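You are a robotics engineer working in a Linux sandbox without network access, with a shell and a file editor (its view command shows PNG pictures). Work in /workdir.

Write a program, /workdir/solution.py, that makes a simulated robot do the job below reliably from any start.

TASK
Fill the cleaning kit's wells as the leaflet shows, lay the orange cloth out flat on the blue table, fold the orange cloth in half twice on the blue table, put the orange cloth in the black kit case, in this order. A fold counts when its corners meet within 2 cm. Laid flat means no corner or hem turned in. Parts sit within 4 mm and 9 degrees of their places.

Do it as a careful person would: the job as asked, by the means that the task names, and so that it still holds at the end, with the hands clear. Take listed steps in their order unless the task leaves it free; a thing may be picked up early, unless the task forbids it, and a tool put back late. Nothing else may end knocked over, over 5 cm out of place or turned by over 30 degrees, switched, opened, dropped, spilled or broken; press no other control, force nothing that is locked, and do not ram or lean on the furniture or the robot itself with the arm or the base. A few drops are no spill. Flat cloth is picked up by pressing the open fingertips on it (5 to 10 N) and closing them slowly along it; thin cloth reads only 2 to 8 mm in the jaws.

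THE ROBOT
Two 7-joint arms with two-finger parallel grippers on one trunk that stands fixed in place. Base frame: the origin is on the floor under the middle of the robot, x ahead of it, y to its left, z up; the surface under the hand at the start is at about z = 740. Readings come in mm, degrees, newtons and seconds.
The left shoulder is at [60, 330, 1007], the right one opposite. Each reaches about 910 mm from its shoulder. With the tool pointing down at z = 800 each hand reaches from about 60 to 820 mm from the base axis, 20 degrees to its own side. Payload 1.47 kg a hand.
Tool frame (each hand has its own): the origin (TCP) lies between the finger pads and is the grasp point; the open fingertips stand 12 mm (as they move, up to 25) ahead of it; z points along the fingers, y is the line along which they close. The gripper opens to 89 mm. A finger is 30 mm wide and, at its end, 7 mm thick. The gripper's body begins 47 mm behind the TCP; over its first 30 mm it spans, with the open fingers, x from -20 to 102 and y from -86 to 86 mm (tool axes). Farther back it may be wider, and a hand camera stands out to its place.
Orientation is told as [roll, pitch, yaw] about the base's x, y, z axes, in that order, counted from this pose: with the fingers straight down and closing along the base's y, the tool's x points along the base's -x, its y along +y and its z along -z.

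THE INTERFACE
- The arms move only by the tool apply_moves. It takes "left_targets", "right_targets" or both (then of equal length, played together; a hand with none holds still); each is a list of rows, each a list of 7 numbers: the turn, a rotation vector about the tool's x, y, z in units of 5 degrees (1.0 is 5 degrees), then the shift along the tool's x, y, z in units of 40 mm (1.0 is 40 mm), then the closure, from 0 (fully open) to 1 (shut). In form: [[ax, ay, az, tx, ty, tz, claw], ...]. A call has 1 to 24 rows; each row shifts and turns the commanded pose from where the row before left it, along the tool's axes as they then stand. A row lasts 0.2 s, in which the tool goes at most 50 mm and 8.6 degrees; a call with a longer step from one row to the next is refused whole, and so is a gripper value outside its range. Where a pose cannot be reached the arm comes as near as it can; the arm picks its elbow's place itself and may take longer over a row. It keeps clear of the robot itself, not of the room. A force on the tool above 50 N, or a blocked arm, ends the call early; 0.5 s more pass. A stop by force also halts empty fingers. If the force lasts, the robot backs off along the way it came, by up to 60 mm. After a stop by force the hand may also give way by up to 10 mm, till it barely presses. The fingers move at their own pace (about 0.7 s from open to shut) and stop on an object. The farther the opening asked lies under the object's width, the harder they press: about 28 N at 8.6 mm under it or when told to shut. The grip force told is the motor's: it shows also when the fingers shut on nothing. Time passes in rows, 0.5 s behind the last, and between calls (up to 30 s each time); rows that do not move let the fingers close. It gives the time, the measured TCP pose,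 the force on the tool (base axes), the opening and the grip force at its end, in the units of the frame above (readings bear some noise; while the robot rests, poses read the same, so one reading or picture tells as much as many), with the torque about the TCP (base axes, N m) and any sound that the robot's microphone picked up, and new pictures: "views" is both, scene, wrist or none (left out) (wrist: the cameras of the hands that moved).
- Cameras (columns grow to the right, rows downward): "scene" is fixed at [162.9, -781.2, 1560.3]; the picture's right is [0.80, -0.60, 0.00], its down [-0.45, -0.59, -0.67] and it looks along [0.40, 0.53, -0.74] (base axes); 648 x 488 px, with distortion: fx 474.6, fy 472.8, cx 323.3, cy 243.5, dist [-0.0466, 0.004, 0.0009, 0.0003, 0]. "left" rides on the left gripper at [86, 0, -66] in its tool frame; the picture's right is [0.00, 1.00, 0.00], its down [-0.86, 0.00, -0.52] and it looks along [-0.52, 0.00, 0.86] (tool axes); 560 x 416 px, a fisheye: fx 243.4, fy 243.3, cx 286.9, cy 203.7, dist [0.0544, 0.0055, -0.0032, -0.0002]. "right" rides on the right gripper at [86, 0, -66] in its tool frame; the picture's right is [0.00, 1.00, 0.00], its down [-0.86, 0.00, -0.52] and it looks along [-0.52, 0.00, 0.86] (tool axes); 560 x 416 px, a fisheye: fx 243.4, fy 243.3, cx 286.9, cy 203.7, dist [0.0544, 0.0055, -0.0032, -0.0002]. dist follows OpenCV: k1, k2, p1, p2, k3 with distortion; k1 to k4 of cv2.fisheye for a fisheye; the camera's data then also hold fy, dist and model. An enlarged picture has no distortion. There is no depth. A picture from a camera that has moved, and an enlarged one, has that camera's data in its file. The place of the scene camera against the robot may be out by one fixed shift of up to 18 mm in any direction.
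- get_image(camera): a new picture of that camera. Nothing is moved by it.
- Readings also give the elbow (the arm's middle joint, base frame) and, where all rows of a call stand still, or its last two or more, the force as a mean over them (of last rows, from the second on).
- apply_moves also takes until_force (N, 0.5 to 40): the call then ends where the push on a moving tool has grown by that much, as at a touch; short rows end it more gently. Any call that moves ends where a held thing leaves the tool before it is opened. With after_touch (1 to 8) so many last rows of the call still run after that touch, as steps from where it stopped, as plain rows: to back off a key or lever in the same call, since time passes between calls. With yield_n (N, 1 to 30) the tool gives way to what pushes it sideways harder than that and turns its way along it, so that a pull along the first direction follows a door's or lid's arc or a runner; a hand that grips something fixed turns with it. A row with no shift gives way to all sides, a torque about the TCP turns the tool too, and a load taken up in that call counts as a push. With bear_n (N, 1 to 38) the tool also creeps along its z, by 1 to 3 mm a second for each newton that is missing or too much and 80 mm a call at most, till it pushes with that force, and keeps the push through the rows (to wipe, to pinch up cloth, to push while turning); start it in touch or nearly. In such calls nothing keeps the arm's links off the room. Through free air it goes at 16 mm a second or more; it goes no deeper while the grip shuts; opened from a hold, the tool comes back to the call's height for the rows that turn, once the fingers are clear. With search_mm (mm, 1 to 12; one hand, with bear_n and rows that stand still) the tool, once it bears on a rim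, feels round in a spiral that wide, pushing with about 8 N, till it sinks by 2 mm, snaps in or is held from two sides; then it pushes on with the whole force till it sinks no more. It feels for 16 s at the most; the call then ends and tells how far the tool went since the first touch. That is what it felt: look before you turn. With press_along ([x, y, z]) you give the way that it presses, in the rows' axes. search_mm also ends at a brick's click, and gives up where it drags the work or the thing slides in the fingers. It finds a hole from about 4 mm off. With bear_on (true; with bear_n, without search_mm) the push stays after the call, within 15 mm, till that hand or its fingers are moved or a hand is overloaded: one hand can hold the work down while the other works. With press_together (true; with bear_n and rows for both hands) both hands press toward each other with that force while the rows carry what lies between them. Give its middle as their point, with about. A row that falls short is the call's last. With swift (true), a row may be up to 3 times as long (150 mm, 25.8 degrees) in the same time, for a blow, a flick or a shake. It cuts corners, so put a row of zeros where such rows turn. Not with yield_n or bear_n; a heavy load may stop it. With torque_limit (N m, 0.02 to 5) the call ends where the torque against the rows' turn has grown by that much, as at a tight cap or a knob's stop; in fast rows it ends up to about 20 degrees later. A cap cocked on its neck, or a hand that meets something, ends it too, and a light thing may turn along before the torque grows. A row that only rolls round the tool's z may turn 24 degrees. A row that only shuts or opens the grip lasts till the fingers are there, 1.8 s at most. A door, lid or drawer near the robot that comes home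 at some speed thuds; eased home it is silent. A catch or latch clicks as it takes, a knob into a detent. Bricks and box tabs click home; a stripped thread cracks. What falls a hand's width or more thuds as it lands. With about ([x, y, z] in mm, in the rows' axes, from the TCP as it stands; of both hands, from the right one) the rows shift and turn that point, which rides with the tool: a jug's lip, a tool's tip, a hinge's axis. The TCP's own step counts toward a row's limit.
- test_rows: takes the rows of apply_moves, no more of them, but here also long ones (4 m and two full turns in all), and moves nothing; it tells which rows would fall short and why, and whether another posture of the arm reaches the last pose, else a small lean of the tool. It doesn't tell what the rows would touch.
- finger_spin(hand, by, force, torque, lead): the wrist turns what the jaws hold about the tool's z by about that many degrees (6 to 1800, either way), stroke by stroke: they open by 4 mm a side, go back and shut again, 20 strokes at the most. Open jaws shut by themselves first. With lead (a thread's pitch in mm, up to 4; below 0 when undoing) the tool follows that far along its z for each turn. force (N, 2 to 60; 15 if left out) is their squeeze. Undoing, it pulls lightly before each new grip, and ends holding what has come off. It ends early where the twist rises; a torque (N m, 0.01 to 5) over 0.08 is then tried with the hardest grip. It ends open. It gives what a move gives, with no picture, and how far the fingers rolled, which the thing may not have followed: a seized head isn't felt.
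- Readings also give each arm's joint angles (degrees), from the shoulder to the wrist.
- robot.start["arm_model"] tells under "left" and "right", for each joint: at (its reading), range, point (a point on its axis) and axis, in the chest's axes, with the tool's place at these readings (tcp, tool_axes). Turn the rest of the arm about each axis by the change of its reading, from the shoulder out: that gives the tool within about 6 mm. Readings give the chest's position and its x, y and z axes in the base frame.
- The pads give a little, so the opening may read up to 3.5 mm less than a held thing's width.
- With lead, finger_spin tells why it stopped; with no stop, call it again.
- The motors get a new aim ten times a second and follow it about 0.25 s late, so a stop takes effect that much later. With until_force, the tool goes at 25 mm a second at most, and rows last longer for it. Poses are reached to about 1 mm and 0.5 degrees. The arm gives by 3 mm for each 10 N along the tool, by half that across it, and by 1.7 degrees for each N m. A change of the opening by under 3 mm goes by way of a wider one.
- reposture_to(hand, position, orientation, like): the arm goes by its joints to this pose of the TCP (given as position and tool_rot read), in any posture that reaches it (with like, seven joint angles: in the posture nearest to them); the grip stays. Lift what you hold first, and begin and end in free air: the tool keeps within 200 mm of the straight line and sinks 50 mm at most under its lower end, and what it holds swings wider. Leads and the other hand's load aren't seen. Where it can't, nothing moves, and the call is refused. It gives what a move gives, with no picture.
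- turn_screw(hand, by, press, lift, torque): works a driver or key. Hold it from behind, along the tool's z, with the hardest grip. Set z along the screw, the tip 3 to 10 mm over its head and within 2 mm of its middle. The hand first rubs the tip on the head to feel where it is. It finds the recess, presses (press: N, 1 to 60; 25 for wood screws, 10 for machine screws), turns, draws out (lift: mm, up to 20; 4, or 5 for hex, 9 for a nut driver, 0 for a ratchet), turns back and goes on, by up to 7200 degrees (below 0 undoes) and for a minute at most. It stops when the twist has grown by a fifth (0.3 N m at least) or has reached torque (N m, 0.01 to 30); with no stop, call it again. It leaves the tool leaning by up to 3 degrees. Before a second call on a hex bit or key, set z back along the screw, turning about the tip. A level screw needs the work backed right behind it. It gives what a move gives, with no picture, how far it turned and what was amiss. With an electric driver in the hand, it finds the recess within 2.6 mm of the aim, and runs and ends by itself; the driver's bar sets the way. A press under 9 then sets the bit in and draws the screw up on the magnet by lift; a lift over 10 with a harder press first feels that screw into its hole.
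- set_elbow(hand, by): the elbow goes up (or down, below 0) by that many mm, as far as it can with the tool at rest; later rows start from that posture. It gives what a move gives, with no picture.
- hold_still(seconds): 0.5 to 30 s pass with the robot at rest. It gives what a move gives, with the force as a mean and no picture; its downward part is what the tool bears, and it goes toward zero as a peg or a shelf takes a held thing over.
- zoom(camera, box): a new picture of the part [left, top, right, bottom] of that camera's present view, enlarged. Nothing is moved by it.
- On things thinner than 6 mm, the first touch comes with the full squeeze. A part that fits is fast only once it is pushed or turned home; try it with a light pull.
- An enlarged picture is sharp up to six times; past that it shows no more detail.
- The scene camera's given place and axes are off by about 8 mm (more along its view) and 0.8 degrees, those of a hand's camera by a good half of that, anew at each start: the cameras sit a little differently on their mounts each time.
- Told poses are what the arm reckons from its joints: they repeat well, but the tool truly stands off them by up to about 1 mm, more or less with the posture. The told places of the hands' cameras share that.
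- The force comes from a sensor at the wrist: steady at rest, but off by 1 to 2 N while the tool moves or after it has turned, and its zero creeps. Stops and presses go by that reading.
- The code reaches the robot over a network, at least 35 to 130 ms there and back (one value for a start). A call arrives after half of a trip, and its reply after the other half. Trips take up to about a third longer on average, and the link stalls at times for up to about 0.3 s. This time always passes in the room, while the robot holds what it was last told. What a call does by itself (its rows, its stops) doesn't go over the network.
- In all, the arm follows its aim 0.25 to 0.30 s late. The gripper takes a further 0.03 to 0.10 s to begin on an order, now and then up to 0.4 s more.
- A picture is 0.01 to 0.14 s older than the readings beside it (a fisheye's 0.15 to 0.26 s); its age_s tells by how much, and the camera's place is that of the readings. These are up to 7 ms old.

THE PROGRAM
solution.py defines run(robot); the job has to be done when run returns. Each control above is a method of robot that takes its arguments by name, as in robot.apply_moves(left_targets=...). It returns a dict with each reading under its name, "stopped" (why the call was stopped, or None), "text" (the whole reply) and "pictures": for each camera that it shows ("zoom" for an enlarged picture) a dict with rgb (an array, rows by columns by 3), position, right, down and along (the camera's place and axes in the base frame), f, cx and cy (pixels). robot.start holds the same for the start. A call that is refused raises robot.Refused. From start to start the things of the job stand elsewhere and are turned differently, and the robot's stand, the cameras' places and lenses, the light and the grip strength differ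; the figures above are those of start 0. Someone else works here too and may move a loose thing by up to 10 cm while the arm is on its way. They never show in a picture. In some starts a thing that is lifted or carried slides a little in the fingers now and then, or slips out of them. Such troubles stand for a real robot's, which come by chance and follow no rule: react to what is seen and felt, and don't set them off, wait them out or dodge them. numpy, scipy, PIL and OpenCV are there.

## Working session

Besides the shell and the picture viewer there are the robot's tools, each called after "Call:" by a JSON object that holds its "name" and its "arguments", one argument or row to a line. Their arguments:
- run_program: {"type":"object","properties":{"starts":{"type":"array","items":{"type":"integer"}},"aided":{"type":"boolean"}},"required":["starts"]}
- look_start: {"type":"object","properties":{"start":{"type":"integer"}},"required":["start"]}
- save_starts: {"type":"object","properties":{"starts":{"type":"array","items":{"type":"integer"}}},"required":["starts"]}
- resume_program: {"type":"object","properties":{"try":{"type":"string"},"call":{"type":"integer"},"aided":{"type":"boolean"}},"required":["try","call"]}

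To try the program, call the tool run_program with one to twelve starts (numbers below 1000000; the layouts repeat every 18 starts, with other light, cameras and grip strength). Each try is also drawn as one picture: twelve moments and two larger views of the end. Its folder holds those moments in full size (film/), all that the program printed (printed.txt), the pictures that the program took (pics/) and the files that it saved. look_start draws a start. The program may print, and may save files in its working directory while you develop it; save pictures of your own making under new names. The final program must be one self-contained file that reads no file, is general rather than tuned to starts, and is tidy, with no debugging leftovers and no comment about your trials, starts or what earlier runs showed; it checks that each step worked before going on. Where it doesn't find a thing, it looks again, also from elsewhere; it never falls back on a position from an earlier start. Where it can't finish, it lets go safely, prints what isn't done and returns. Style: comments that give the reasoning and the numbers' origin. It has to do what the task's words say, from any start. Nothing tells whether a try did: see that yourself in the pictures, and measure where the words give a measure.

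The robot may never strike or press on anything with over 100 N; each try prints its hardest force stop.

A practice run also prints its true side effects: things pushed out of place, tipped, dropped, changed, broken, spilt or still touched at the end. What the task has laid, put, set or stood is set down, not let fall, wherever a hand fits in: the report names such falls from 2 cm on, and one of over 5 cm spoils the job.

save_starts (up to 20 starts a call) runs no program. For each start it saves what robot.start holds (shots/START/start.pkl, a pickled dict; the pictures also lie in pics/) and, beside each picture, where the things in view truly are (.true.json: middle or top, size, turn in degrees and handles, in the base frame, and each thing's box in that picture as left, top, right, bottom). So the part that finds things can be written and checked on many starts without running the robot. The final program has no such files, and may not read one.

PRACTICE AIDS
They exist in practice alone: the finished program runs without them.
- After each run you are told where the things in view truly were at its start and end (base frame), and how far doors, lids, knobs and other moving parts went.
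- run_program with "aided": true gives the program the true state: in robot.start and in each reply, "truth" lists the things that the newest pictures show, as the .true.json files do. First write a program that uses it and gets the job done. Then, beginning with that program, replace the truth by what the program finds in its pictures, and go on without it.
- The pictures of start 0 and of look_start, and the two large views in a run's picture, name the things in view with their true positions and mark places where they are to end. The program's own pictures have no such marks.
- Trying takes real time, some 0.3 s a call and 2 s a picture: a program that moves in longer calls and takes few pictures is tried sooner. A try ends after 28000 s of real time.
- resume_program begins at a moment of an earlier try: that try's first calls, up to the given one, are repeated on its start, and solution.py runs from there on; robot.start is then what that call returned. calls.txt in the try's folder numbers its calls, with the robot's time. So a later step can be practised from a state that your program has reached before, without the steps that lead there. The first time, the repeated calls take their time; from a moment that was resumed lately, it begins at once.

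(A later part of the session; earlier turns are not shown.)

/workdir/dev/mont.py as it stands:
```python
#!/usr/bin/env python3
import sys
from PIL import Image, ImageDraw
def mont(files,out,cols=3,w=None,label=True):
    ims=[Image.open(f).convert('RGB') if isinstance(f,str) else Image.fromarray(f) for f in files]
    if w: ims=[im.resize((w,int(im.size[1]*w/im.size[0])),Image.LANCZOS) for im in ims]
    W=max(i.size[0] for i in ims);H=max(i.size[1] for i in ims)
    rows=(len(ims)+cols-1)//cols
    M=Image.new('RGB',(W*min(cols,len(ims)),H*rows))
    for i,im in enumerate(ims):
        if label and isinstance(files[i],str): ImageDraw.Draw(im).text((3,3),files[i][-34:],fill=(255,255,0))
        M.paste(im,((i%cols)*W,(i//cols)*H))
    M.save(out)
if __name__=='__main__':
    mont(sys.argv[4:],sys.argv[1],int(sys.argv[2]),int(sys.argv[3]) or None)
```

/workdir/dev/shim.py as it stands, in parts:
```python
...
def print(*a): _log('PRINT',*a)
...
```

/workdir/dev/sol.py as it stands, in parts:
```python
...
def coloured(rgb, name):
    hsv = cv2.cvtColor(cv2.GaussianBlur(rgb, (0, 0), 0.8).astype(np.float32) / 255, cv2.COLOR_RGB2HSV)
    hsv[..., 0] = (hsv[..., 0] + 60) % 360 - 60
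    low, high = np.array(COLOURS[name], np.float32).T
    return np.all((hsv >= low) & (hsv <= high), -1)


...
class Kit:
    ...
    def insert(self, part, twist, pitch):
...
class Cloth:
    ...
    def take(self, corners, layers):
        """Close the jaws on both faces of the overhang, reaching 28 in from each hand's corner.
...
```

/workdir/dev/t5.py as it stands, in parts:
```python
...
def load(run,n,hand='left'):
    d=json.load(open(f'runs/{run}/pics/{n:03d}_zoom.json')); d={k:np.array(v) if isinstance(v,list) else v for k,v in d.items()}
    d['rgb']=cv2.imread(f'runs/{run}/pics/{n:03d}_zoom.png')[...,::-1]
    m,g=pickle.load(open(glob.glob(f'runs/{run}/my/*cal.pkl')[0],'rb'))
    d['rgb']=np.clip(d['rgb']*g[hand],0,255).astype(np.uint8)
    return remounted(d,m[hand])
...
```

View /workdir/pics/a.png

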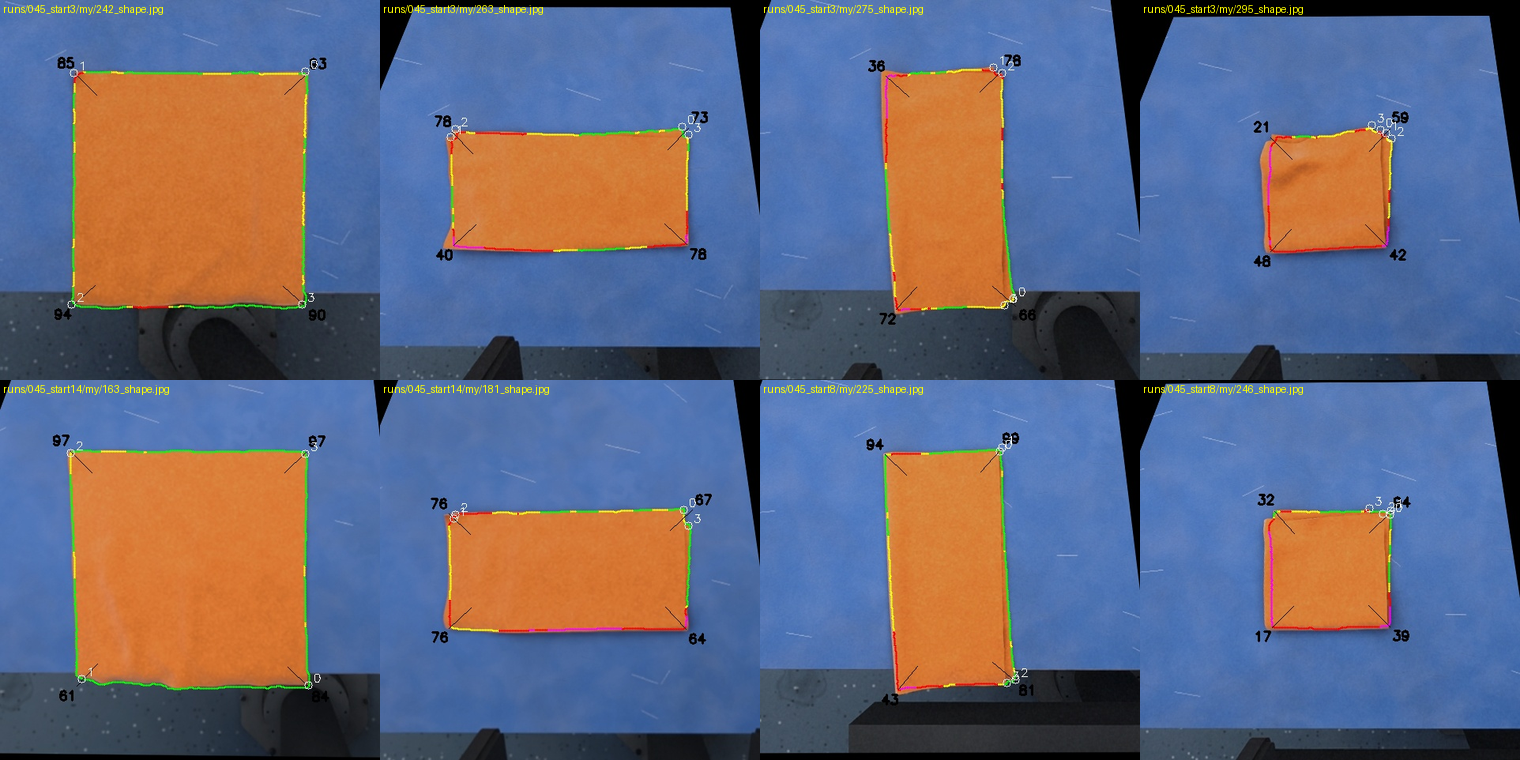

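```bash
cd /workdir && cat > dev/F2 <<'EOF'
#!/usr/bin/env python3
# F2 step globs: per fold, how near and far corners move: before | lift | close | carry | release
import sys,glob,re,numpy as np
E=[330,280,330,330,280,330,330,280,230,230,230,230,380,330,330,280,280,280]
for d in sorted(sum([glob.glob('/workdir/runs/'+g.replace('/','_start')) for g in sys.argv[2:]],[]),key=lambda d:(d[14:17],int(d.split('start')[-1].split('_')[0]))):
    edge=E[int(d.split('start')[-1].split('_')[0])%18]; on=0; K=None; S={}
    for l in open(d+'/log.txt'):
        w=l.split()
        if l.startswith('STEP') and w[1]!='slide': on=w[1]==sys.argv[1]; S={}
        m=re.search(r'\|orange \((\[.*?\])',l)
        if m: K=np.reshape(eval(m.group(1)),(4,3))
        if not on or not w[0].isdigit(): continue
        g=[float(x) for x in re.findall(r' g([\d.]+)',l)]
        if 'take>travel' in w[2]: S={'0':K}
        elif re.search('take(>go|>grip)?$',w[2]): S['lift' if g[-1]>30 else 'close']=K
        elif 'carry' in w[2]: S['carry']=K
        elif 'withdraw' in w[2]: S['end']=K
        elif 'end' in S:
            K0=S['0']; o=np.argsort(K0[:,0]); key=(lambda i:-K0[i,1]) if sys.argv[1]=='fold_once' else (lambda i:K0[i,2])
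            near,far=sorted(o[:2],key=key),sorted(o[2:],key=key)
            f=lambda a,b,I:' '.join('%3d,%3d'%tuple((S[a]-S[b])[i,:2]) for i in I)
            print('%-7s'%d[14:].replace('_start','/'),' '.join('%3d,%3d'%(K0[i,0]-edge,K0[i,2]-740) for i in near),'|N',f('close','0',near),'|Flift',f('lift','0',far),'|Fclose',f('close','lift',far),'|Frest',f('end','close',far),'|off',' '.join('%3d,%3d'%tuple((K[a]-K[b])[:2]) for a,b in zip(near,far)))
            S={}
EOF
chmod +x dev/F2; dev/F2 fold_once '043/*' '045/*'; dev/F2 fold_again '043/*' '045/*'
```

```text
043/1   -17, -5 -13, -1 |N   3, -6   7,  5 |Flift   0,  0   0,  0 |Fclose -11,  8  -3,  8 |Frest   0,  0   2,  0 |off  10, -4   1, -3
043/2   -15, -4 -13, -7 |N   6, -6   2,  6 |Flift   0,  0   0,  0 |Fclose  -4, -2  -4, -1 |Frest   1,  0   1,  0 |off  -6,  1   2,  2
043/3   -14, -8 -15, -6 |N   2, -4   5,  7 |Flift   0,  0   0,  0 |Fclose  -3, -9 -14, -8 |Frest   3,  0   1,  1 |off   4,  3  12,  3
043/4   -17, -5 -14, -4 |N   3, -4   6,  4 |Flift   0,  0   0,  0 |Fclose   0,  0   0,  1 |Frest   2,  0   0,  0 |off  -5,  3   0,  3
043/5   -13, 13 -13, -8 |N   6,  2   1,  2 |Flift   0,  0   0,  0 |Fclose   0,  0   0,  0 |Frest   2,  0   1,  0 |off  -3, -1  -5,  0
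043/7   -13, -5 -14,  0 |N   4, -5   5,  5 |Flift   0,  0   0,  0 |Fclose   0,  0  -1,  0 |Frest   2,  1   1,  1 |off  -4,  3   0,  3
043/8   -14, -8 -18, -2 |N   0, -5   4,  2 |Flift   0,  0   0,  0 |Fclose   0,  0   0,  0 |Frest   0,  1   2,  0 |off  -4,  0  -1, -2
043/9   -15, -5 -15, -9 |N   2, -3   2,  8 |Flift   0,  0   0,  0 |Fclose  -5, -7 -13, -6 |Frest   1,  1   7,  2 |off  -1,  2   1,  2
043/12  -17, -8 -17, -3 |N   2, -3   4,  5 |Flift   0,  0   0,  0 |Fclose   0,  0   0,  0 |Frest   3,  0  -2,  0 |off  -1, -1   0,  0
043/13  -16, -6 -19,  0 |N   1, -9   3,  5 |Flift   0,  0   0,  0 |Fclose  -2, -4  -4, -3 |Frest   1,  0   1,  0 |off   0,  1   2,  3
043/15  -16, -4 -16,  1 |N   3, -9   4,  7 |Flift   0,  0   0,  0 |Fclose  -4, -5  -8, -5 |Frest   1,  0   0,  0 |off  -7,  3   2,  5
045/0   -15, -6 -13, -1 |N   4, -7   6,  8 |Flift   0,  0   0,  0 |Fclose  -6,  3  -1,  4 |Frest   1,  0   0,  0 |off  -1, -1  -1, -1
045/1   -15, -6 -12, -1 |N   7, -5   8,  6 |Flift   0,  0   0,  0 |Fclose   1,  0   0,  0 |Frest   1,  0   0,  0 |off  -5,  1   2,  5
045/3   -14, -7 -14, -4 |N   8, -7   6,  8 |Flift   0,  0   0,  0 |Fclose -14,  9  -4,  9 |Frest   1,  1   2,  1 |off  10, -6 -10, -8
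045/5   -18, -2 -16,  2 |N   7, -5  12,  6 |Flift   0,  0   0,  0 |Fclose   0,  0   0,  0 |Frest   3, -1   2, -1 |off  -1, -5  -8, -4
045/6   -16, -6 -13, -1 |N   5, -4   5,  5 |Flift   0,  0   0,  0 |Fclose  -7,  4  -3,  5 |Frest  -1,  0   4,  1 |off   7, -2   2,  2
045/8   -16, -6 -16,  1 |N   1, -7   9,  4 |Flift   0,  0   0,  0 |Fclose  -1,  0   2,  1 |Frest   0,  0   1,  0 |off  -4, -4 -11, -4
045/9   -10,-12 -13, -4 |N   0, -4   7,  5 |Flift   0,  0   0,  0 |Fclose  -5,  3  -2,  3 |Frest   1,  0   2,  0 |off   1, -1  -2, -3
045/11  -18, -5 -13, -1 |N   4, -5   9,  6 |Flift   0,  0   0,  0 |Fclose  -1,  0   0,  0 |Frest   1,  0   1,  1 |off  -2, -2  -4,  0
045/14   -6,-12 -14, -7 |N  -3, -4   7,  7 |Flift   0,  0   0,  0 |Fclose  -4,-10 -17, -9 |Frest   2,  0   2,  1 |off  -5,  2  20,  6
045/14  -13,  1  -6,-11 |N  11, -5  -5,  0 |Flift   0,  0   0,  0 |Fclose   0,  0   0,  0 |Frest   5,  4   2,  2 |off  -5,  3  -3,  5
045/16  -13, -6 -14, -5 |N   5, -4   5,  8 |Flift   0,  0   0,  0 |Fclose   1,  0   0,  0 |Frest   2,  0   0,  0 |off  -6,  2   1,  3
045/17  -10, 11 -15, -7 |N   8, -4   2,  8 |Flift   0,  0   0,  0 |Fclose  -7,  7  -3,  8 |Frest   1,  0   2,  0 |off  -2, -2  -5, -4
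043/1   -13, -1 -17,  0 |N   4,  8   2,  9 |Flift   0,  0   0,  0 |Fclose   0,  0   0,  0 |Frest   4,  3   2,  1 |off  -5, -2   0, -8
043/2   -20, -5 -18, -2 |N   2,  7   1,  8 |Flift   0,  0   0,  0 |Fclose   0,  0   0,  0 |Frest   0, -1   1, -1 |off  -6,  6  -7, -2
043/3   -14, -1  -9,  1 |N  -1,  9  -3, 13 |Flift   0,  0   0,  0 |Fclose  -5, -1  -4, -1 |Frest  -1, -4  -1, -4 |off  11, 10  10,  7
043/4   -16,  0 -14,  2 |N   5,  8   4,  9 |Flift   0,  0   0,  0 |Fclose  -4, -1  -4, -1 |Frest   1,  0   1,  0 |off  -1, -1  -1, -5
043/5   -12, -3 -12,  2 |N   1, 14  -1, 12 |Flift   0,  0   0,  0 |Fclose -15, -1 -15,  0 |Frest   0, -1   0, -2 |off  12,  3  15,  4
043/7   -14, -3 -11,  0 |N   4, 11   3, 10 |Flift   0,  0   0,  0 |Fclose   0,  0   0,  0 |Frest   0, -2   0, -2 |off  -4,  3  -7, -2
043/8   -14, -5 -17, -1 |N  -1,  9  -3, 13 |Flift   0,  0   0,  0 |Fclose  -4,  0  -4,  0 |Frest  -1, -1  -1, -1 |off  -2, 12   2, 12
043/9   -15, -1 -13,  3 |N   1, 11   1, 11 |Flift   0,  0   0,  0 |Fclose   0,  0  -1,  0 |Frest  -1,  0   0, -1 |off  -1,  5   0,  4
043/12  -13, -6 -12, -4 |N   0,  9  -1,  9 |Flift   0,  0   0,  0 |Fclose   0,  0  -1,  0 |Frest  -1,  0   0,  0 |off  -1,  2   2,  1
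043/13  -16, -8 -15, -1 |N   1,  9   1, 10 |Flift   0,  0   0,  0 |Fclose  -2,  0  -1,  0 |Frest  -1, -3  -2, -3 |off  -2,  6  -3,  2
043/15  -16, -6 -13,  1 |N   4,  8   4,  9 |Flift   0,  0   0,  0 |Fclose  -8, -1  -8, -1 |Frest   3,  3   3,  3 |off   1,  1  -4, -8
045/0   -13, -4 -14, -3 |N  -8, 16  -9, 16 |Flift  -6, -1  -7,  0 |Fclose  -1,  1  -1,  0 |Frest  -1, -3   0, -2 |off   7,  9   9,  9
045/1   -17, -2 -12,  1 |N  -2, 13  -4, 14 |Flift  -3, -1  -3, -1 |Fclose   0,  0   0,  0 |Frest   2, -2   2, -2 |off   0,  6  -4,  2
045/3   -18,  1 -10,  1 |N  -8, 16  -6, 18 |Flift  -5, -1  -5, -2 |Fclose   0,  0   0,  0 |Frest   2,  0   2, -3 |off  17, 25   4,  7
045/5   -14,  0  -9,  1 |N -10, 14 -10, 18 |Flift  -8, -1  -8, -1 |Fclose  -3, -1  -3, -1 |Frest   2,  2   3,  2 |off  10, 13  10,  6
045/6   -14, -1 -12,  2 |N   1,  8   0,  9 |Flift   0,  0  -1,  0 |Fclose   0,  0   0,  0 |Frest   0,  0  -1,  0 |off  -2, -4   4,  2
045/8   -13, -3 -17, -2 |N  -2, 14  -6, 14 |Flift  -3, -1  -3, -2 |Fclose   0,  0   0,  0 |Frest  -2,  0  -2, -1 |off  -4, 10   8, 26
045/9   -13, -1 -16,  0 |N  -3, 14  -4, 14 |Flift  -2, -1  -2, -1 |Fclose  -1, -1  -1,  0 |Frest  -1, -2   0, -2 |off   6,  6  10, 10
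045/11  -18, -4 -18, -1 |N  -2, 15  -3, 14 |Flift  -2, -1  -2,  0 |Fclose  -1,  0   0, -1 |Frest   2,  2   3,  2 |off  -1,  9   3, 14
045/14  -12, -1  -3,  1 |N  -4, 12  -6, 17 |Flift  -3, -1  -3, -1 |Fclose   0,  0   0,  0 |Frest  -7,-29  -5,-30 |off  20, 29  10,  8
045/14  -12, -2  -9,  8 |N  -9, 17 -10, 13 |Flift  -7, -1  -7, -1 |Fclose   0,  0  -1,  0 |Frest   1,-11   2,-11 |off   9, 12   3, 11
045/16  -15, -6 -13, -3 |N   0, 10  -2, 11 |Flift  -1, -1  -1,  0 |Fclose   0,  0   0,  0 |Frest   1,  1   2,  1 |off   0,  3  -3, -3
045/17  -10, -3 -15,  3 |N  -6, 16  -5, 14 |Flift  -4, -1  -4, -1 |Fclose  -1,  1   0,  0 |Frest   2, -4   0, -7 |off   0, 10   9, 15
```

```bash
cd /workdir; (dev/T 045/14 201 205 200; dev/T 045/14 446 451 200;  dev/T 045/17 299 304 200; dev/T 045/3 284 288 200) | sed -E 's/\]\[[^]]*\]/]/g'; sed -n 1,86p src/p2_eyes.py; sed -n 127,180p src/p2_eyes.py
```

```text
201 carry l[526,363,843] g2.3 F[-2,-5,4] r[542,242,841] g2.3 F[2,8,0] ([535,238,831,608,237,753,606,232,741,541,261,829],0.28)
202 carry l[596,369,770] g2.3 F[0,-3,3] r[618,248,767] g2.3 F[4,8,3] ([604,249,763,610,238,753,607,232,741,620,265,753],0.26)
203 withdraw l[596,360,780] g40.0 F[-1,0,2] r[621,256,776] g39.5 F[6,5,1] ([618,251,760,616,236,749,611,231,741,624,266,753],0.26)
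204 withdraw l[596,400,861] g40.0 F[-1,0,2] r[616,217,856] g39.5 F[6,6,-1] ([617,217,745,607,209,753,603,204,741,623,233,746],0.27)
205 travel r[399,-380,1021] g39.5 F[2,2,-2] 
446 take l[314,340,760] g2.3 F[-6,-3,5] r[314,222,763] g2.9 F[0,2,4] 
447 carry l[529,343,845] g2.3 F[-3,-5,4] r[532,226,842] g2.3 F[3,8,1] ([533,233,844,601,211,749,604,215,750,530,230,839],0.26)
448 carry l[601,343,772] g2.9 F[-2,-3,3] r[604,229,769] g2.3 F[6,10,0] ([611,233,766,602,211,749,605,216,749,602,232,765],0.25)
449 withdraw l[600,333,783] g40.3 F[-1,0,2] r[606,237,780] g39.5 F[6,6,1] ([610,227,769,604,206,746,607,211,746,606,227,764],0.27)
450 withdraw l[600,374,863] g40.3 F[-1,0,2] r[606,197,859] g39.5 F[6,6,0] ([611,212,750,602,200,745,605,204,745,608,215,744],0.26)
451 travel r[401,-380,1020] g39.5 F[2,2,-1] 
299 carry l[478,371,843] g2.9 F[-1,-5,0] r[482,251,841] g2.9 F[3,5,-2] ([556,241,743,554,242,744,482,254,839,481,252,840],0.29)
300 carry l[550,371,770] g2.9 F[-1,-4,2] r[555,255,768] g3.2 F[5,6,-4] ([556,240,741,553,239,742,554,257,765,553,257,767],0.26)
301 withdraw l[549,363,781] g40.0 r[557,266,780] g39.7 F[6,2,-5] ([558,237,741,554,235,742,560,256,763,555,259,770],0.25)
302 withdraw l[550,402,861] g40.0 r[557,226,859] g39.7 F[6,2,-5] ([558,237,741,554,235,742,563,250,746,558,247,751],0.26)
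303 travel r[400,-380,1021] g39.7 F[1,1,-3] 
284 carry l[517,346,844] g2.9 F[1,-4,1] r[530,227,842] g2.5 F[-1,5,0] ([530,228,843,607,222,750,599,212,747,534,240,841],0.27)
285 carry l[584,347,770] g2.9 F[2,-5,1] r[603,233,770] g2.9 F[-3,6,4] ([606,234,771,607,223,750,600,214,747,609,241,762],0.26)
286 withdraw l[584,339,781] g40.1 r[606,240,780] g40.1 F[0,2,1] ([612,231,764,611,219,741,604,213,742,618,240,756],0.26)
287 withdraw l[584,379,861] g40.1 r[606,201,860] g40.1 F[-1,2,1] ([614,226,746,610,219,746,603,212,745,620,237,744],0.26)
288 travel r[402,-379,1022] g40.1 


# ----------------------------------------------------------------------------- cameras

TABLE_RGB = np.array([80.0, 115.0, 175.0])  # pictures are balanced so that the table has this colour
COLOURS = {  # ranges of hue, saturation and value in balanced pictures
    'table': ((205, 232), (0.32, 0.75), (0.42, 1.0)),
    'blue': ((205, 250), (0.32, 1.0), (0.35, 1.0)),
    'cap blue': ((223, 250), (0.55, 1.0), (0.35, 1.0)),
    'green': ((95, 178), (0.35, 1.0), (0.12, 1.0)),
    'amber': ((35, 60), (0.50, 1.0), (0.20, 1.0)),
    'orange': ((-25, 34), (0.20, 1.0), (0.10, 1.0)),
    'white': ((-60, 300), (0.0, 0.25), (0.55, 1.0)),
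    'dark': ((-60, 300), (0.0, 0.30), (0.0, 0.52)),
}


def coloured(rgb, name):
    hsv = cv2.cvtColor(cv2.GaussianBlur(rgb, (0, 0), 0.8).astype(np.float32) / 255, cv2.COLOR_RGB2HSV)
    hsv[..., 0] = (hsv[..., 0] + 60) % 360 - 60
    low, high = np.array(COLOURS[name], np.float32).T
    return np.all((hsv >= low) & (hsv <= high), -1)


def disc(radius):
    return cv2.getStructuringElement(cv2.MORPH_ELLIPSE, (2 * radius + 1,) * 2)


def camera_axes(pic):
    return np.array([pic['right'], pic['down'], pic['along']], float)


def project(pic, points):
    x, y, z = np.moveaxis((np.asarray(points, float) - pic['position']) @ camera_axes(pic).T, -1, 0)
    if pic.get('model') == 'fisheye':
        radius = np.maximum(np.hypot(x, y), 1e-9)
        angle = np.arctan2(radius, z)
        scale = angle * np.polyval([*pic['dist'][::-1], 1.0], angle ** 2) / radius
    else:
        scale = 1 / np.maximum(z, 1.0)
    return np.stack([pic['cx'] + pic['f'] * x * scale, pic['cy'] + pic.get('fy', pic['f']) * y * scale], -1)


def rays(pic, pixels):
    return unit(at((np.asarray(pixels) - [pic['cx'], pic['cy']]) / pic['f'], 1.0) @ camera_axes(pic))


def on_plane(pic, pixels, z):
    way = rays(pic, pixels)
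    return pic['position'] + way * (z - pic['position'][2]) / way[..., 2:]


def remounted(pic, mount):
    """The picture with its camera shifted (mount[:3]) and turned (mount[3:]) in its own axes."""
    axes = camera_axes(pic)
    right, down, along = Rot.from_rotvec(mount[3:], degrees=True).as_matrix().T @ axes
    return dict(pic, position=pic['position'] + mount[:3] @ axes, right=right, down=down, along=along)


class Grid:
    """A square patch of a level plane; rows run along x and columns along y."""

    def __init__(self, centre, half, cell=1.0):
        self.cell = cell
        self.origin = np.asarray(centre[:2], float) - half
        self.xy = self.point(np.moveaxis(np.indices((int(2 * half / cell) + 1,) * 2), 0, -1))

    def point(self, index):
        return self.origin + np.asarray(index) * self.cell

    def draw(self, pic, z=TABLE_Z, image=None):
        """The picture, or an image made from it, as it falls on the plane at height z."""
        pixels = project(pic, at(self.xy, z)).clip(-9, 9999).astype(np.float32)
        image = pic['rgb'] if image is None else image.astype(np.float32)
        return cv2.remap(image, pixels, None, cv2.INTER_LINEAR)

    def seen(self, pic, z=TABLE_Z):
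        return self.draw(pic, z, np.ones(pic['rgb'].shape[:2])) > 0.99

    def share(self, pic, colour, z=TABLE_Z):
        return self.draw(pic, z, coloured(pic['rgb'], colour))

    def read(self, image, points):
        index = np.moveaxis((np.asarray(points) - self.origin) / self.cell, -1, 0)
        return map_coordinates(image, index, order=1, mode='nearest')

class Eyes:
    """Takes enlarged wrist pictures, corrected for the camera's mount and colour cast."""

    def __init__(self, arms):
        self.arms = arms
        self.mount = {hand: np.zeros(6) for hand in HANDS}
        self.gain = {hand: np.ones(3) for hand in HANDS}
        self.lens = {}  # each camera's data, in its tool's frame
        for hand in HANDS:
            pic, axes = arms.robot.get_image(camera=hand)['pictures'][hand], arms.axes(hand)
            right, down, along = camera_axes(pic) @ axes
            place = (pic['position'] - arms.tcp(hand)) @ axes
            self.lens[hand] = dict(pic, position=place, right=right, down=down, along=along)

    def shot(self, hand, points):
        """A picture that just holds these points."""
        lens = self.lens[hand]
        pixels = project(lens, (points - self.arms.tcp(hand)) @ self.arms.axes(hand))
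        size = np.array(lens['rgb'].shape[1::-1])
        low = np.clip(pixels.min(0), 0, size - 20)
        box = [int(v) for v in (*low, *np.clip(pixels.max(0), low + 20, size))]
        pic = self.arms.robot.zoom(camera=hand, box=box)['pictures']['zoom']
        return self.corrected(hand, pic)

    def corrected(self, hand, pic):
        rgb = np.clip(pic['rgb'] * self.gain[hand], 0, 255).astype(np.uint8)
        return remounted(dict(pic, rgb=rgb), self.mount[hand])

    def over(self, hand, xy, height, yaw=180.0, tilt=13.0):
        """The pose that puts the camera at that height over xy.

        The fingers hide the lower part of the view; a tilt of 13 centres the rest on xy.
        """
        q = pose(at(xy, TABLE_Z + height), yaw, -tilt * direction(yaw))
        q[:3] -= tool_axes(q) @ self.lens[hand]['position']
        return q

    def stations(self, hand, xy, height, spread):
        """Three poses in a triangle over xy, so that height shows as parallax in any direction."""
        apex = -1.4 if xy[0] > 450 else 1.4  # on the side where the arm has room
        poses = [self.over(hand, xy + spread * np.array([ahead, aside]), height, tilt=13 - 10 * ahead)
                 for ahead, aside in ((0, -1), (apex, 0), (0, 1))]
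        return poses if self.arms.tcp(hand)[1] < xy[1] else poses[::-1]

    def views(self, hand, xy, half, height=450.0):
        pics = []
        for q in self.stations(hand, np.asarray(xy[:2], float), height, 0.27 * height):
            with suppress(Setback):  # a picture from as far as the hand got will do
                self.arms.travel({hand: q}, gaps={hand: MAX_GAP})
            if not pics:
                self.arms.straighten(hand)
            pics.append(self.shot(hand, square(xy, half)))
        return pics
```

```bash
cd /workdir && sed -n 181,211p src/p2_eyes.py; sed -n 186,364p src/p3_kit.py; KEEP='s/x/x/' dev/T 045/10 62 112 210 | sed -E 's/\{[^}]*\}//'
```

```text
    def calibrate(self):
        """Find the mount errors that make four views of the table agree. Gives the views."""
        centre = {'left': np.array([520.0, 260.0]), 'right': np.array([540.0, -200.0])}
        pics = {hand: [] for hand in HANDS}
        for aside, turn, height in ((0, -90, 450), (-120, 0, 450), (120, 0, 450), (0, 90, 340)):
            goals = {hand: self.over(hand, centre[hand] + (0, aside), height, 180 + sign * turn)
                     for hand, sign in zip(HANDS, (1, -1))}
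            if not pics['left']:
                for hand in HANDS:
                    self.arms.reposture(hand, goals[hand])
            self.arms.move(goals, gaps=dict.fromkeys(HANDS, MAX_GAP))
            for hand in HANDS:
                pics[hand].append(self.shot(hand, square(centre[hand], 0.7 * height)))
        for hand in HANDS:
            table = np.concatenate([pic['rgb'][coloured(pic['rgb'], 'table')] for pic in pics[hand]])
            if len(table) < 10000:
                raise Setback('the blue table is not in view')
            self.gain[hand] = TABLE_RGB / np.median(table, 0)
            self.mount[hand] = self.best_mount(pics[hand], Grid(centre[hand], 280))
        return {hand: [self.corrected(hand, pic) for pic in pics[hand]] for hand in HANDS}

    @staticmethod
    def best_mount(pics, grid):
        matches = [(a, b, table_matches(a, b, grid)) for a, b in combinations(pics, 2)]

        def misfit(mount):
            gaps = [mismatch(remounted(a, mount), remounted(b, mount), pairs) for a, b, pairs in matches]
            # The mounts are said to be off by some 5 mm and half a degree.
            return np.concatenate(gaps + [mount / [10, 10, 10, 1, 1, 1]])

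        return robust_fit(misfit, np.zeros(6))

    def fill(self):
        self.arms.park(OTHER[self.HAND])
        for _ in range(12):
            self.survey()
            missing = [part for part in PARTS if not self.seated(part)]
            found = [part for part in missing if part in self.marks]
            if not found:
                break
            try:
                self.insert(found[0], *self.pick(found[0]))
            except Setback as setback:
                print(f'{found[0].name}: {setback}')
                with suppress(Setback):  # it may slip on the way back too
                    self.put_back(found[0])
        if missing:
            raise Setback('not in its well: ' + ', '.join(part.name for part in missing))

    def top(self, part, xy):
        """The patch on top of the standing part, as the camera sees it from where it is."""
        z = self.foot(xy) + part.height
        pic, grid = self.eyes.shot(self.HAND, square(xy, 45, z)), Grid(xy, 45, 0.3)
        mask = cv2.morphologyEx(grid.share(pic, part.top, z), cv2.MORPH_OPEN, disc(8)) > 0.5
        return patch_near(grid, mask, xy, part.top_area)

    def flank(self, part, xy):
        """The body of a part that has fallen over; the closing bridges its label."""
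        z = self.foot(xy) + part.half[1]
        pic, grid = self.eyes.shot(self.HAND, square(xy, 95, z)), Grid(xy, 95)
        mask = grid.share(pic, part.body, z) * ~self.case.on_insert(grid.xy, 8)
        mask = cv2.morphologyEx(cv2.morphologyEx(mask, cv2.MORPH_OPEN, disc(2)), cv2.MORPH_CLOSE, disc(14))
        return patch_near(grid, mask > 0.5, xy, 65 * sum(part.half))

    def stand_up(self, part, xy):
        """Take a part that has fallen over across its body and stand it in the empty tray."""
        arms, hand = self.arms, self.HAND
        found = self.flank(part, xy)
        if not found:
            raise Setback('it is no longer where it was seen')
        xy, axis, seen_width = found
        width = min(2 * np.array(part.half), key=lambda w: abs(w - seen_width))
        floor = self.foot(xy) - TABLE_Z

        def facing(way):
            middle = mid_yaw(hand, xy)
            return middle + np.clip(wrap(heading(way) - middle), -165, 165)

        def unlike_top(way):
            with suppress(Setback):
                arms.travel({hand: self.eyes.over(hand, xy + 150 * way, 225, facing(-way), tilt=0)})
            z = TABLE_Z + floor + sum(part.half) - width / 2
            rgb = Grid(xy + 40 * way, 10).draw(self.eyes.shot(hand, square(xy, 60, z)), z)
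            return np.percentile(norm(rgb - np.array(part.top_rgb)), 10)

        footward = -min((direction(axis), -direction(axis)), key=unlike_top)
        # The camera lets the hand lean 15 toward the top here, which leaves 75 for setting down.
        # The body's middle is 35 from the foot, so the fingers hold it at a height of 47.
        grip = by_tips(hand, xy - 12 * footward, floor + 7, facing(footward), 15 * footward, width)
        arms.travel({hand: grip + [0, 0, 60, 0, 0, 0]}, gaps={hand: width + 16})
        arms.move({hand: grip}, step=10, until_force=6)
        self.close_on(width)
        pitch = min(90 - grip[4:] @ footward, 80)
        tray = self.case.point(TRAY_MIDDLE)
        upright = [by_tips(hand, tray, height, 120, -pitch * direction(120), width) for height in (170, 68, 40)]
        arms.move({hand: [arms.shifted(hand, z=130), by_tips(hand, tray, 170, 120), *upright[:2]]}, step=25)
        arms.feel({hand: upright[2]}, step=3, until_force=3)
        arms.grip({hand: width + 22}, rows=4)
        arms.move({hand: arms.shifted(hand, z=120)}, step=20)
        arms.move({hand: by_tips(hand, tray, 200, 120)})

    def close_on(self, width):
        self.arms.grip({self.HAND: 0})
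        if abs(self.arms.gap(self.HAND) - width + 1) > 5:
            self.arms.grip({self.HAND: width + 18})
            raise Setback('the fingers did not close on it')

    def still_there(self, part, xy):
        """Whether the part's colour shows where it should, and hardly anywhere else near by."""
        levels = (self.foot(xy), self.foot(xy) + part.height)
        pic = self.eyes.shot(self.HAND, np.vstack([square(xy, 45, z) for z in levels]))
        ring = outline(xy, [norm(part.half)], True)[0]
        hull = cv2.convexHull(project(pic, np.vstack([at(ring, z) for z in levels])).astype(np.int32))
        mask = coloured(pic['rgb'], part.mark)
        inside = cv2.fillConvexPoly(np.zeros(mask.shape, np.uint8), hull, 1) & mask
        return inside.mean() > max(0.003, 0.7 * mask.mean())

    def foot(self, xy):
        """The height of what a part at xy stands on."""
        if self.case.distance(xy) > 0:
            return TABLE_Z
        return INSERT_Z if self.case.on_insert(xy) else FLOOR_Z

    def room(self, part, xy, yaw, gap):
        """How much room the hand has there, counted up to 20 mm."""
        # In the hand's own plan: the knuckles stand 30 outside the pads, the camera 102 to one side.
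        knuckles = xy + turned(outline(np.zeros(2), np.array([15, gap / 2 + 30]))[0], yaw)
        body = xy + turned([(-102, 20), (-102, -20), (45, 0)], yaw)
        room = self.table.grid.read(self.table.clearance(self.case), np.vstack([knuckles, body])).min()
        for other, mark in self.marks.items():
            if other != part:
                room = min(room, norm(knuckles - mark[:2]).min() - other.half[0])
        return min(room, 20.0)

    def pick(self, part):
        """Lift the part. Gives the hand's yaw against the part's long side, and its pitch."""
        arms, hand = self.arms, self.HAND
        xy = self.marks[part][:2]
        foot = self.foot(xy)
        for _ in range(3):  # from straight above, an error of height doesn't shift the top
            arms.travel({hand: self.eyes.over(hand, xy, foot - TABLE_Z + 225, tilt=0)})
            found = self.top(part, xy)
            if not found:
                self.stand_up(part, xy)
                raise Setback('it had fallen over')
            before, (xy, long_side, _) = xy, found
            if norm(xy - before) < 6:
                break
        # Each grip is a yaw and the width that it closes on; the jaws open 9 mm wider a side.
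        if part.round:
            grips = [(yaw, 2 * part.half[0]) for yaw in range(75, 286, 15)]
        else:
            grips = [(180 + wrap(long_side + turn, 180), 2 * half) for turn, half in zip((90, 0), part.half)]
        yaw, width = max(grips, key=lambda g: self.room(part, xy, g[0], g[1] + 18) - abs(g[0] - 180) / 40 - g[1] / 8)
        arms.travel({hand: pose(at(xy, foot + part.height + 38), yaw)}, gaps={hand: width + 18})
        if not self.still_there(part, xy):
            raise Setback('it was moved')
        arms.move({hand: pose(at(xy, foot + part.grip), yaw)}, step=10, until_force=6)
        self.close_on(width)
        pitch = arms.pose(hand)[4:] @ direction(yaw)  # far out the hand leans; the pads undo only the sideways part
        arms.move({hand: arms.shifted(hand, z=self.CARRY_Z - foot)}, step=25)
        return yaw - long_side, pitch

    def insert(self, part, twist, pitch):
        arms, hand = self.arms, self.HAND

        def yaw():
            return 180.0 if part.round else 180 + wrap(self.case.yaw + twist + 45, 180) - 45

        for _ in range(3):
            well = self.case.point(part.well)
            above = self.eyes.over(hand, well, 0, yaw(), tilt=0)
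            above[2] = self.CARRY_Z + part.grip
            arms.move({hand: above}, step=22)
            pic = self.eyes.shot(hand, square(well, 110, INSERT_Z))
            case = self.case.fitted([pic], 10)
            case = case and case.fitted([pic], 3, only=part)
            if not case:
                raise Setback('the case is no longer where it was seen')
            self.case = case
            if norm(case.point(part.well) - well) < 6:
                break
        high, low, home = (pose(at(self.case.point(part.well), z + part.grip), yaw(), pitch * direction(yaw()))
                           for z in (self.CARRY_Z, INSERT_Z + 30, FLOOR_Z - 12))
        arms.move({hand: [high, low]}, step=25)
        creep = np.clip(arms.force(hand)[2], -3, 3)
        arms.feel({hand: home}, step=3, until_force=4)
        inside = max(INSERT_Z + part.grip - 5, arms.tcp(hand)[2] - 10)  # it may have slid down in the fingers
        arms.grip({hand: 0}, rows=12, bear_n=7 + creep)
        if arms.force(hand)[2] < 4 + creep:  # it has only now slipped off the rim
            arms.feel({hand: arms.shifted(hand, z=home[2] - arms.tcp(hand)[2])}, step=3, until_force=5)
        if arms.tcp(hand)[2] > inside:
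            felt = arms.grip({hand: 0}, rows=4, bear_n=8, search_mm=5)
            if arms.tcp(hand)[2] > inside and 'held from two sides' not in (felt or ''):
                raise Setback('it did not go into its well')
        self.let_go()

    def let_go(self):
        self.arms.grip({self.HAND: self.arms.gap(self.HAND) + 14})
        self.arms.move({self.HAND: self.arms.shifted(self.HAND, z=70)}, step=20)

    def put_back(self, part):
        """After a setback, stand what the hand still holds where it came from."""
        arms, hand = self.arms, self.HAND
        if arms.opening[hand] < 1 and arms.gap(hand) > 10:
            xy, yaw = self.marks[part][:2], arms.pose(hand)[3]
            z = self.foot(xy) + part.grip
            arms.travel({hand: pose(at(xy, z + 25), yaw)}, height=self.CARRY_Z + part.grip, step=30)
            arms.feel({hand: pose(at(xy, z - 10), yaw)}, step=3, until_force=4)
            self.let_go()
SURVEY case [389.6,-138.5] 270.3  [1,1,0]
66 travel r[463,-148,899][0,0,-180] g88.4 
TOP reel cleaner [547.9,-148.5] -161.5 ([0.9,0.5],-0.5)
68 travel r[548,-148,850][0,0,-162] g46.4 
70 pick  r[547,-149,802][0,0,-162] g46.0 
71 grip r[547,-149,802][0,0,-162] g28.1 |reel c ([547,-149,776],-162.0,0)
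72 pick r[547,-150,920][0,0,-162] g0.0 |reel c ([603,-93,754],105.0,90)
73 insert r[547,-149,920][0,0,-162] g0.0[0.06,0.01,0.01] ['stopped in row 1 (right hand): the held thing left the tool'] 
PRINT reel cleaner: stopped in row 1 (right hand): the held thing left the tool; the commanded pose is now the measured one
SURVEY case [389.5,-138.7] 270.2  [1,1,0]
80 travel r[518,-91,900][0,0,180] g88.4 
TOP reel cleaner [603.2,-93.3] -164.9 ([0.2,-0.3],-89.9)
83 travel r[543,-119,899][0,0,1] g88.4 
84 travel r[544,-120,900][0,0,8] g88.4 
86 travel r[664,-76,898][0,0,-165] g88.4 
88 travel r[621,-88,829][0,-15,-165] g71.6 
89 stand_up  r[621,-88,802][0,-14,-165] g71.6 ['stopped in row 5 (right hand): touch'] 
PRINT reel cleaner: stopped in row 5 (right hand): the force on the tool changed by as much as was asked; the commanded pose now lies on the row's line,as far along as the tool got
SURVEY case [389.4,-139.1] 270.3  [1,1,0]
96 travel r[520,-91,898][0,0,180] g88.8 
TOP reel cleaner [603.4,-93.1] -164.9 ([0.4,-0.1],-89.9)
99 travel r[542,-118,898][0,0,1] g88.8 
100 travel r[544,-120,898][0,0,8] g88.8 
102 travel r[665,-76,898][0,0,-164] g88.8 
104 travel r[621,-88,828][0,-15,-165] g72.0 
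105 stand_up  r[621,-87,800][0,-14,-165] g72.0 ['stopped in row 5 (right hand): touch'] 
PRINT reel cleaner: stopped in row 5 (right hand): the force on the tool changed by as much as was asked; the commanded pose now lies on the row's line,as far along as the tool got
SURVEY case [390.2,-139.0] 270.0  [1,1,0]
112 travel r[520,-92,899][0,0,180] g88.8 
TOP reel cleaner [603.2,-93.1] -164.7 ([0.2,-0.1],-89.7)
```

```bash
cd /workdir && python3 - <<'EOF'
import pickle,glob,sys; sys.path.insert(0,'dev')
from sol import *
for f in sorted(glob.glob('shots/*/start.pkl'),key=lambda f:int(f.split('/')[1])):
    p=pickle.load(open(f,'rb'))['pictures']['scene']; rgb=p['rgb']; r=rgb.astype(int)
    m=(r[...,0]-r[...,2]>60); hsv=cv2.cvtColor(rgb.astype(np.float32)/255,cv2.COLOR_RGB2HSV)
    print(f.split('/')[1],np.round(p['position']),round(p['f']),np.percentile(hsv[m][:,0],[10,50,90]).round(),np.median(rgb[coloured(rgb,'table')],0),coloured(rgb,'table').sum())
EOF
python3 dev/mont.py pics/a.png 3 500 $(ls runs/045_start{1,11}/film/* | sed -n '6,8p;19,21p')
```

```text
0 [ 163. -781. 1560.] 475 [21. 46. 47.] [ 66.  90. 136.] 44551
1 [ 172.  -53. 2050.] 608 [20. 45. 45.] [ 71.  92. 125.] 88877
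2 [ 183. 1074. 1334.] 465 [21. 35. 60.] [ 97. 134. 198.] 64685
3 [  83. -703. 1691.] 608 [18. 49. 50.] [ 63.  92. 144.] 70213
4 [ 281. -828. 1738.] 457 [19. 55. 57.] [ 89. 119. 174.] 34767
5 [  -2. 1197. 1652.] 623 [22. 34. 60.] [101. 132. 186.] 65441
6 [ 132. -709. 2163.] 623 [21. 52. 54.] [ 81. 114. 164.] 60206
7 [ -217. -1212.  2144.] 623 [21. 60. 61.] [106. 139. 192.] 28463
8 [ 161. -970. 1302.] 504 [17. 21. 44.] [ 83. 117. 175.] 55856
9 [ 124. -657. 1738.] 465 [21. 63. 65.] [ 53.  89. 143.] 55439
10 [-152. -607. 2169.] 577 [20. 48. 49.] [ 73. 103. 153.] 40299
11 [ 209. -658. 1767.] 445 [17. 47. 49.] [ 64.  91. 146.] 38926
12 [ 253. -562. 1854.] 564 [22. 60. 61.] [115. 151. 209.] 83569
13 [ 272. -835. 1671.] 623 [18. 48. 48.] [ 68.  96. 150.] 73409
14 [  72.  968. 1330.] 459 [22. 36. 59.] [ 94. 129. 185.] 61384
15 [  43. 1019. 1220.] 453 [21. 35. 54.] [ 94. 127. 177.] 50543
16 [ -11.  960. 1144.] 491 [20. 38. 49.] [ 82. 119. 177.] 57062
17 [ -86. -842. 1332.] 529 [17. 22. 36.] [108. 148. 221.] 55831
```

View /workdir/pics/a.png

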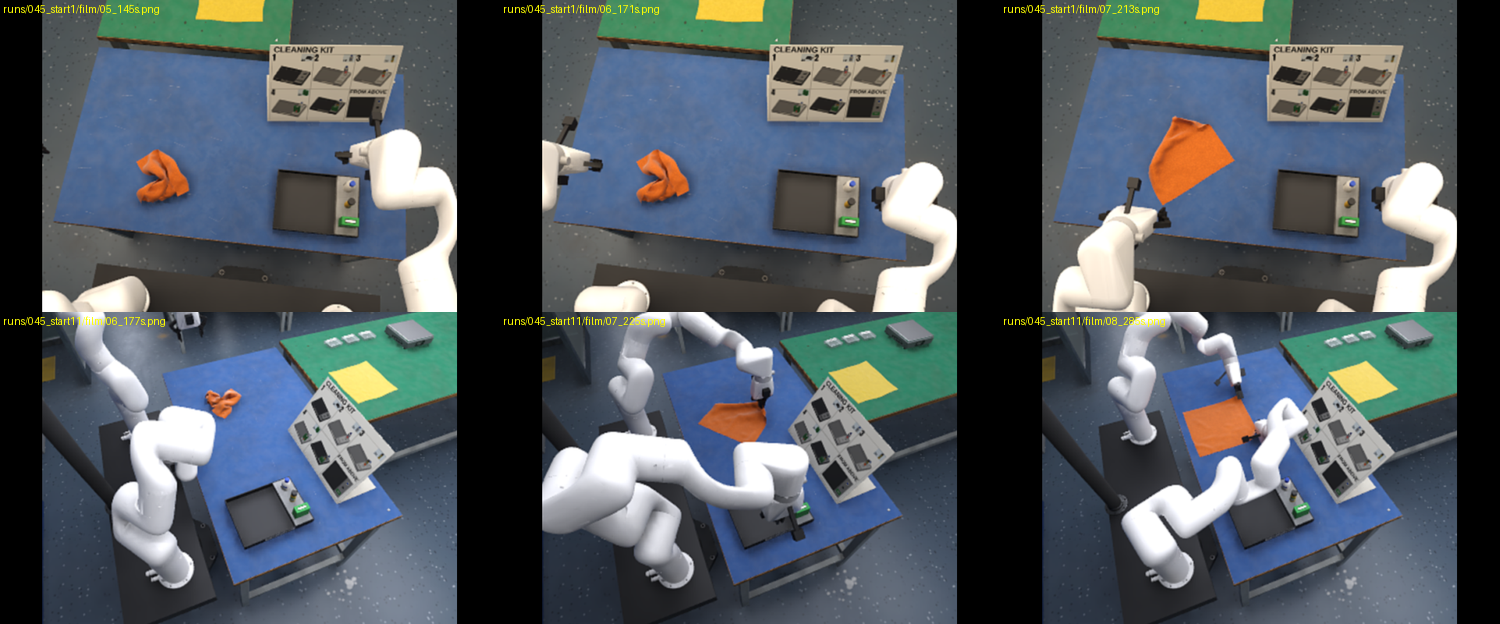

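```bash
cd /workdir && for d in runs/04[35]_start*; do grep "lay_by_hem>take>travel" $d/log.txt | python3 -c "
import sys,re
print(*[eval(re.search(r' l(\[.*?\])',l).group(1))[1]-eval(re.search(r' r(\[.*?\])',l).group(1))[1]-(30 if '043' in '$d' else -8) for l in sys.stdin],end=' | ')"; done; echo; sed -n 1,42p src/p3_kit.py; sed -n 96,185p src/p3_kit.py
```

```text
292 262 249 |  | 163 297 293 | 184 262 296 | 194 290 | 208 236 294 | 203 299 319 319 | 294 | 291 261 | 178 248 | 143 217 | 295 | 192 298 | 295 |  | 295 | 291 185 288 | 177 296 | 171 263 294 | 224 257 294 | 249 297 | 293 | 191 291 | 290 | 


# --------------------------------------------------------------------------------- kit

# The kit's sizes were triangulated from wrist pictures. The case's frame has its origin in
# the middle of the case and its first axis pointing from the tray to the wells.
CASE_HALF = np.array([140.0, 102.0])
TRAY_MIDDLE, TRAY_HALF = np.array([-36.0, 0.0]), 97.0
INSERT_MIDDLE, INSERT_HALF = np.array([100.5, 0.0]), np.array([38.0, 100.0])
FLOOR_Z, INSERT_Z, RIM_Z = TABLE_Z + 4, TABLE_Z + 28, TABLE_Z + 30

Part = namedtuple('Part', [
    'name', 'round', 'half', 'height',  # half is that of its footprint
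    'grip',  # the TCP's height over its foot, which keeps the fingertips above the insert
    'well',  # in the case's frame
    'mark', 'mark_area',  # the colour that tells it from afar, and that patch's least and greatest area
    'mark_height',  # which the mark stays under in the well, but not when standing on the insert
    'body', 'top', 'top_area', 'top_rgb'])  # the colours of its body and of the patch on its top
PARTS = (  # in the leaflet's order
    Part('solvent bottle', True, (17, 17), 87, 61, (102, 62), 'cap blue', (140, 600), 100,
         'white', 'blue', 250, (30, 60, 180)),
    Part('swab tube', True, (11.5, 11.5), 82, 63, (102, 2), 'amber', (110, 1900), 70,
         'amber', 'dark', 410, (25, 25, 30)),
    Part('reel cleaner', False, (28, 14), 72, 62, (102, -60), 'green', (800, 6000), 70,
         'green', 'white', 270, (160, 160, 160)),
)


def outline(middle, half, is_round=False):
    """Points some 4 mm apart round a circle or rectangle, and the outward normals there."""
    if is_round:
        normals = direction(np.arange(0, 360, 12))
        return middle + normals * half[0], normals
    points, normals = [], []
    for normal in direction(np.arange(0, 360, 90)):
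        length = abs(left_of(normal)) @ half - 4
        for along in np.arange(-length, length + 1, 4):
            points.append(middle + normal * half + along * left_of(normal))
            normals.append(normal)
    return np.array(points), np.array(normals)




def find_mark(pics, part):
    """Triangulate the part's mark. The drawings on the leaflet are too small to pass for it."""
    sightings = []
    for number, pic in enumerate(pics):
        mask = cv2.morphologyEx(coloured(pic['rgb'], part.mark).astype(np.uint8), cv2.MORPH_OPEN, disc(1))
        _, _, stats, middles = cv2.connectedComponentsWithStats(cv2.morphologyEx(mask, cv2.MORPH_CLOSE, disc(5)))
        for label in np.argsort(-stats[1:, cv2.CC_STAT_AREA])[:6] + 1:
            way = rays(pic, middles[label])
            solid_angle = stats[label, cv2.CC_STAT_AREA] * (way @ pic['along']) ** 3 / pic['f'] ** 2
            sightings.append((number, pic['position'], np.eye(3) - np.outer(way, way), solid_angle))
    best, mark = 0.0, None
    for group in (*combinations(sightings, 2), *combinations(sightings, 3)):
        numbers, origins, across, solid_angles = (np.array(column) for column in zip(*group))
        if len(set(numbers)) < len(group):
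            continue
        point = np.linalg.lstsq(across.sum(0), np.einsum('nij,nj->i', across, origins), rcond=None)[0]
        miss = norm(np.einsum('nij,nj->ni', across, point - origins)).max()
        areas = solid_angles * norm(point - origins) ** 2
        fits = (miss < 10 and -5 < point[2] - TABLE_Z < 125 and areas.min() > 0.2 * part.mark_area[0]
                and part.mark_area[0] < areas.max() < part.mark_area[1])
        score = np.sqrt(areas).sum() * (1 - miss / 30)
        if fits and score > best:
            best, mark = score, point
    return mark


def patch_near(grid, mask, xy, area):
    """The middle, heading and width of the nearest patch of about that area, if there is one."""
    count, labels, stats, _ = cv2.connectedComponentsWithStats(mask.astype(np.uint8))
    patches = [grid.xy[labels == label] for label in range(1, count)
               if 0.55 < stats[label, cv2.CC_STAT_AREA] * grid.cell ** 2 / area < 2.2]
    if not patches:
        return None
    points = min(patches, key=lambda p: norm(p.mean(0) - xy))
    spreads, ways = np.linalg.eigh(np.cov(points.T))
    return points.mean(0), heading(ways[:, 1]), np.sqrt(12 * spreads[0])


class Table:
    """Where the table top is free: places that some picture shows bare or under the cloth."""

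    def __init__(self, pics):
        self.grid = Grid((550, 50), 640, 4.0)
        self.free = np.zeros(self.grid.xy.shape[:2], bool)
        self.add(pics)

    def add(self, pics):
        for pic in pics:
            self.free |= self.grid.share(pic, 'table') + self.grid.share(pic, 'orange') > 0.5

    def clearance(self, case):
        """A map of the distance to the table's edge and the leaflet; case and parts don't count."""
        free = (self.free | (case.distance(self.grid.xy) < 20)).astype(np.uint8)
        free = cv2.morphologyEx(cv2.medianBlur(free, 5), cv2.MORPH_CLOSE, disc(10))
        return cv2.distanceTransform(free, cv2.DIST_L2, 5) * self.grid.cell


class Kit:
    """Stands the three parts in their wells with the right hand."""
    HAND = 'right'
    CARRY_Z = TABLE_Z + 118  # a part's foot clears the seated bottle even after sliding 25 in the fingers
    SEARCH = np.array([(560, -180), (520, -360), (560, 20), (660, -220)], float)  # covers its reach

    def __init__(self, arms, eyes, table):
        self.arms, self.eyes, self.table = arms, eyes, table
        self.case, self.marks = None, {}

    def survey(self):
        """Find the case and the parts afresh, since any of them may have been moved."""
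        pics, case, self.marks = [], None, {}
        for centre in self.SEARCH:
            pics = pics[-2:] + self.eyes.views(self.HAND, centre, 330)
            self.table.add(pics[-3:])
            case = case or find_case(pics[-3:], centre)
            for part in PARTS:
                mark = None if part in self.marks else find_mark(pics, part)
                if mark is not None:
                    self.marks[part] = mark
            if case and len(self.marks) == len(PARTS):
                break
        if not case:
            raise Setback('the kit case is not to be seen')
        self.case = case

    def seated(self, part):
        mark = self.marks.get(part)
        return (mark is not None and norm(mark[:2] - self.case.point(part.well)) < 13
                and mark[2] < TABLE_Z + part.mark_height)
```

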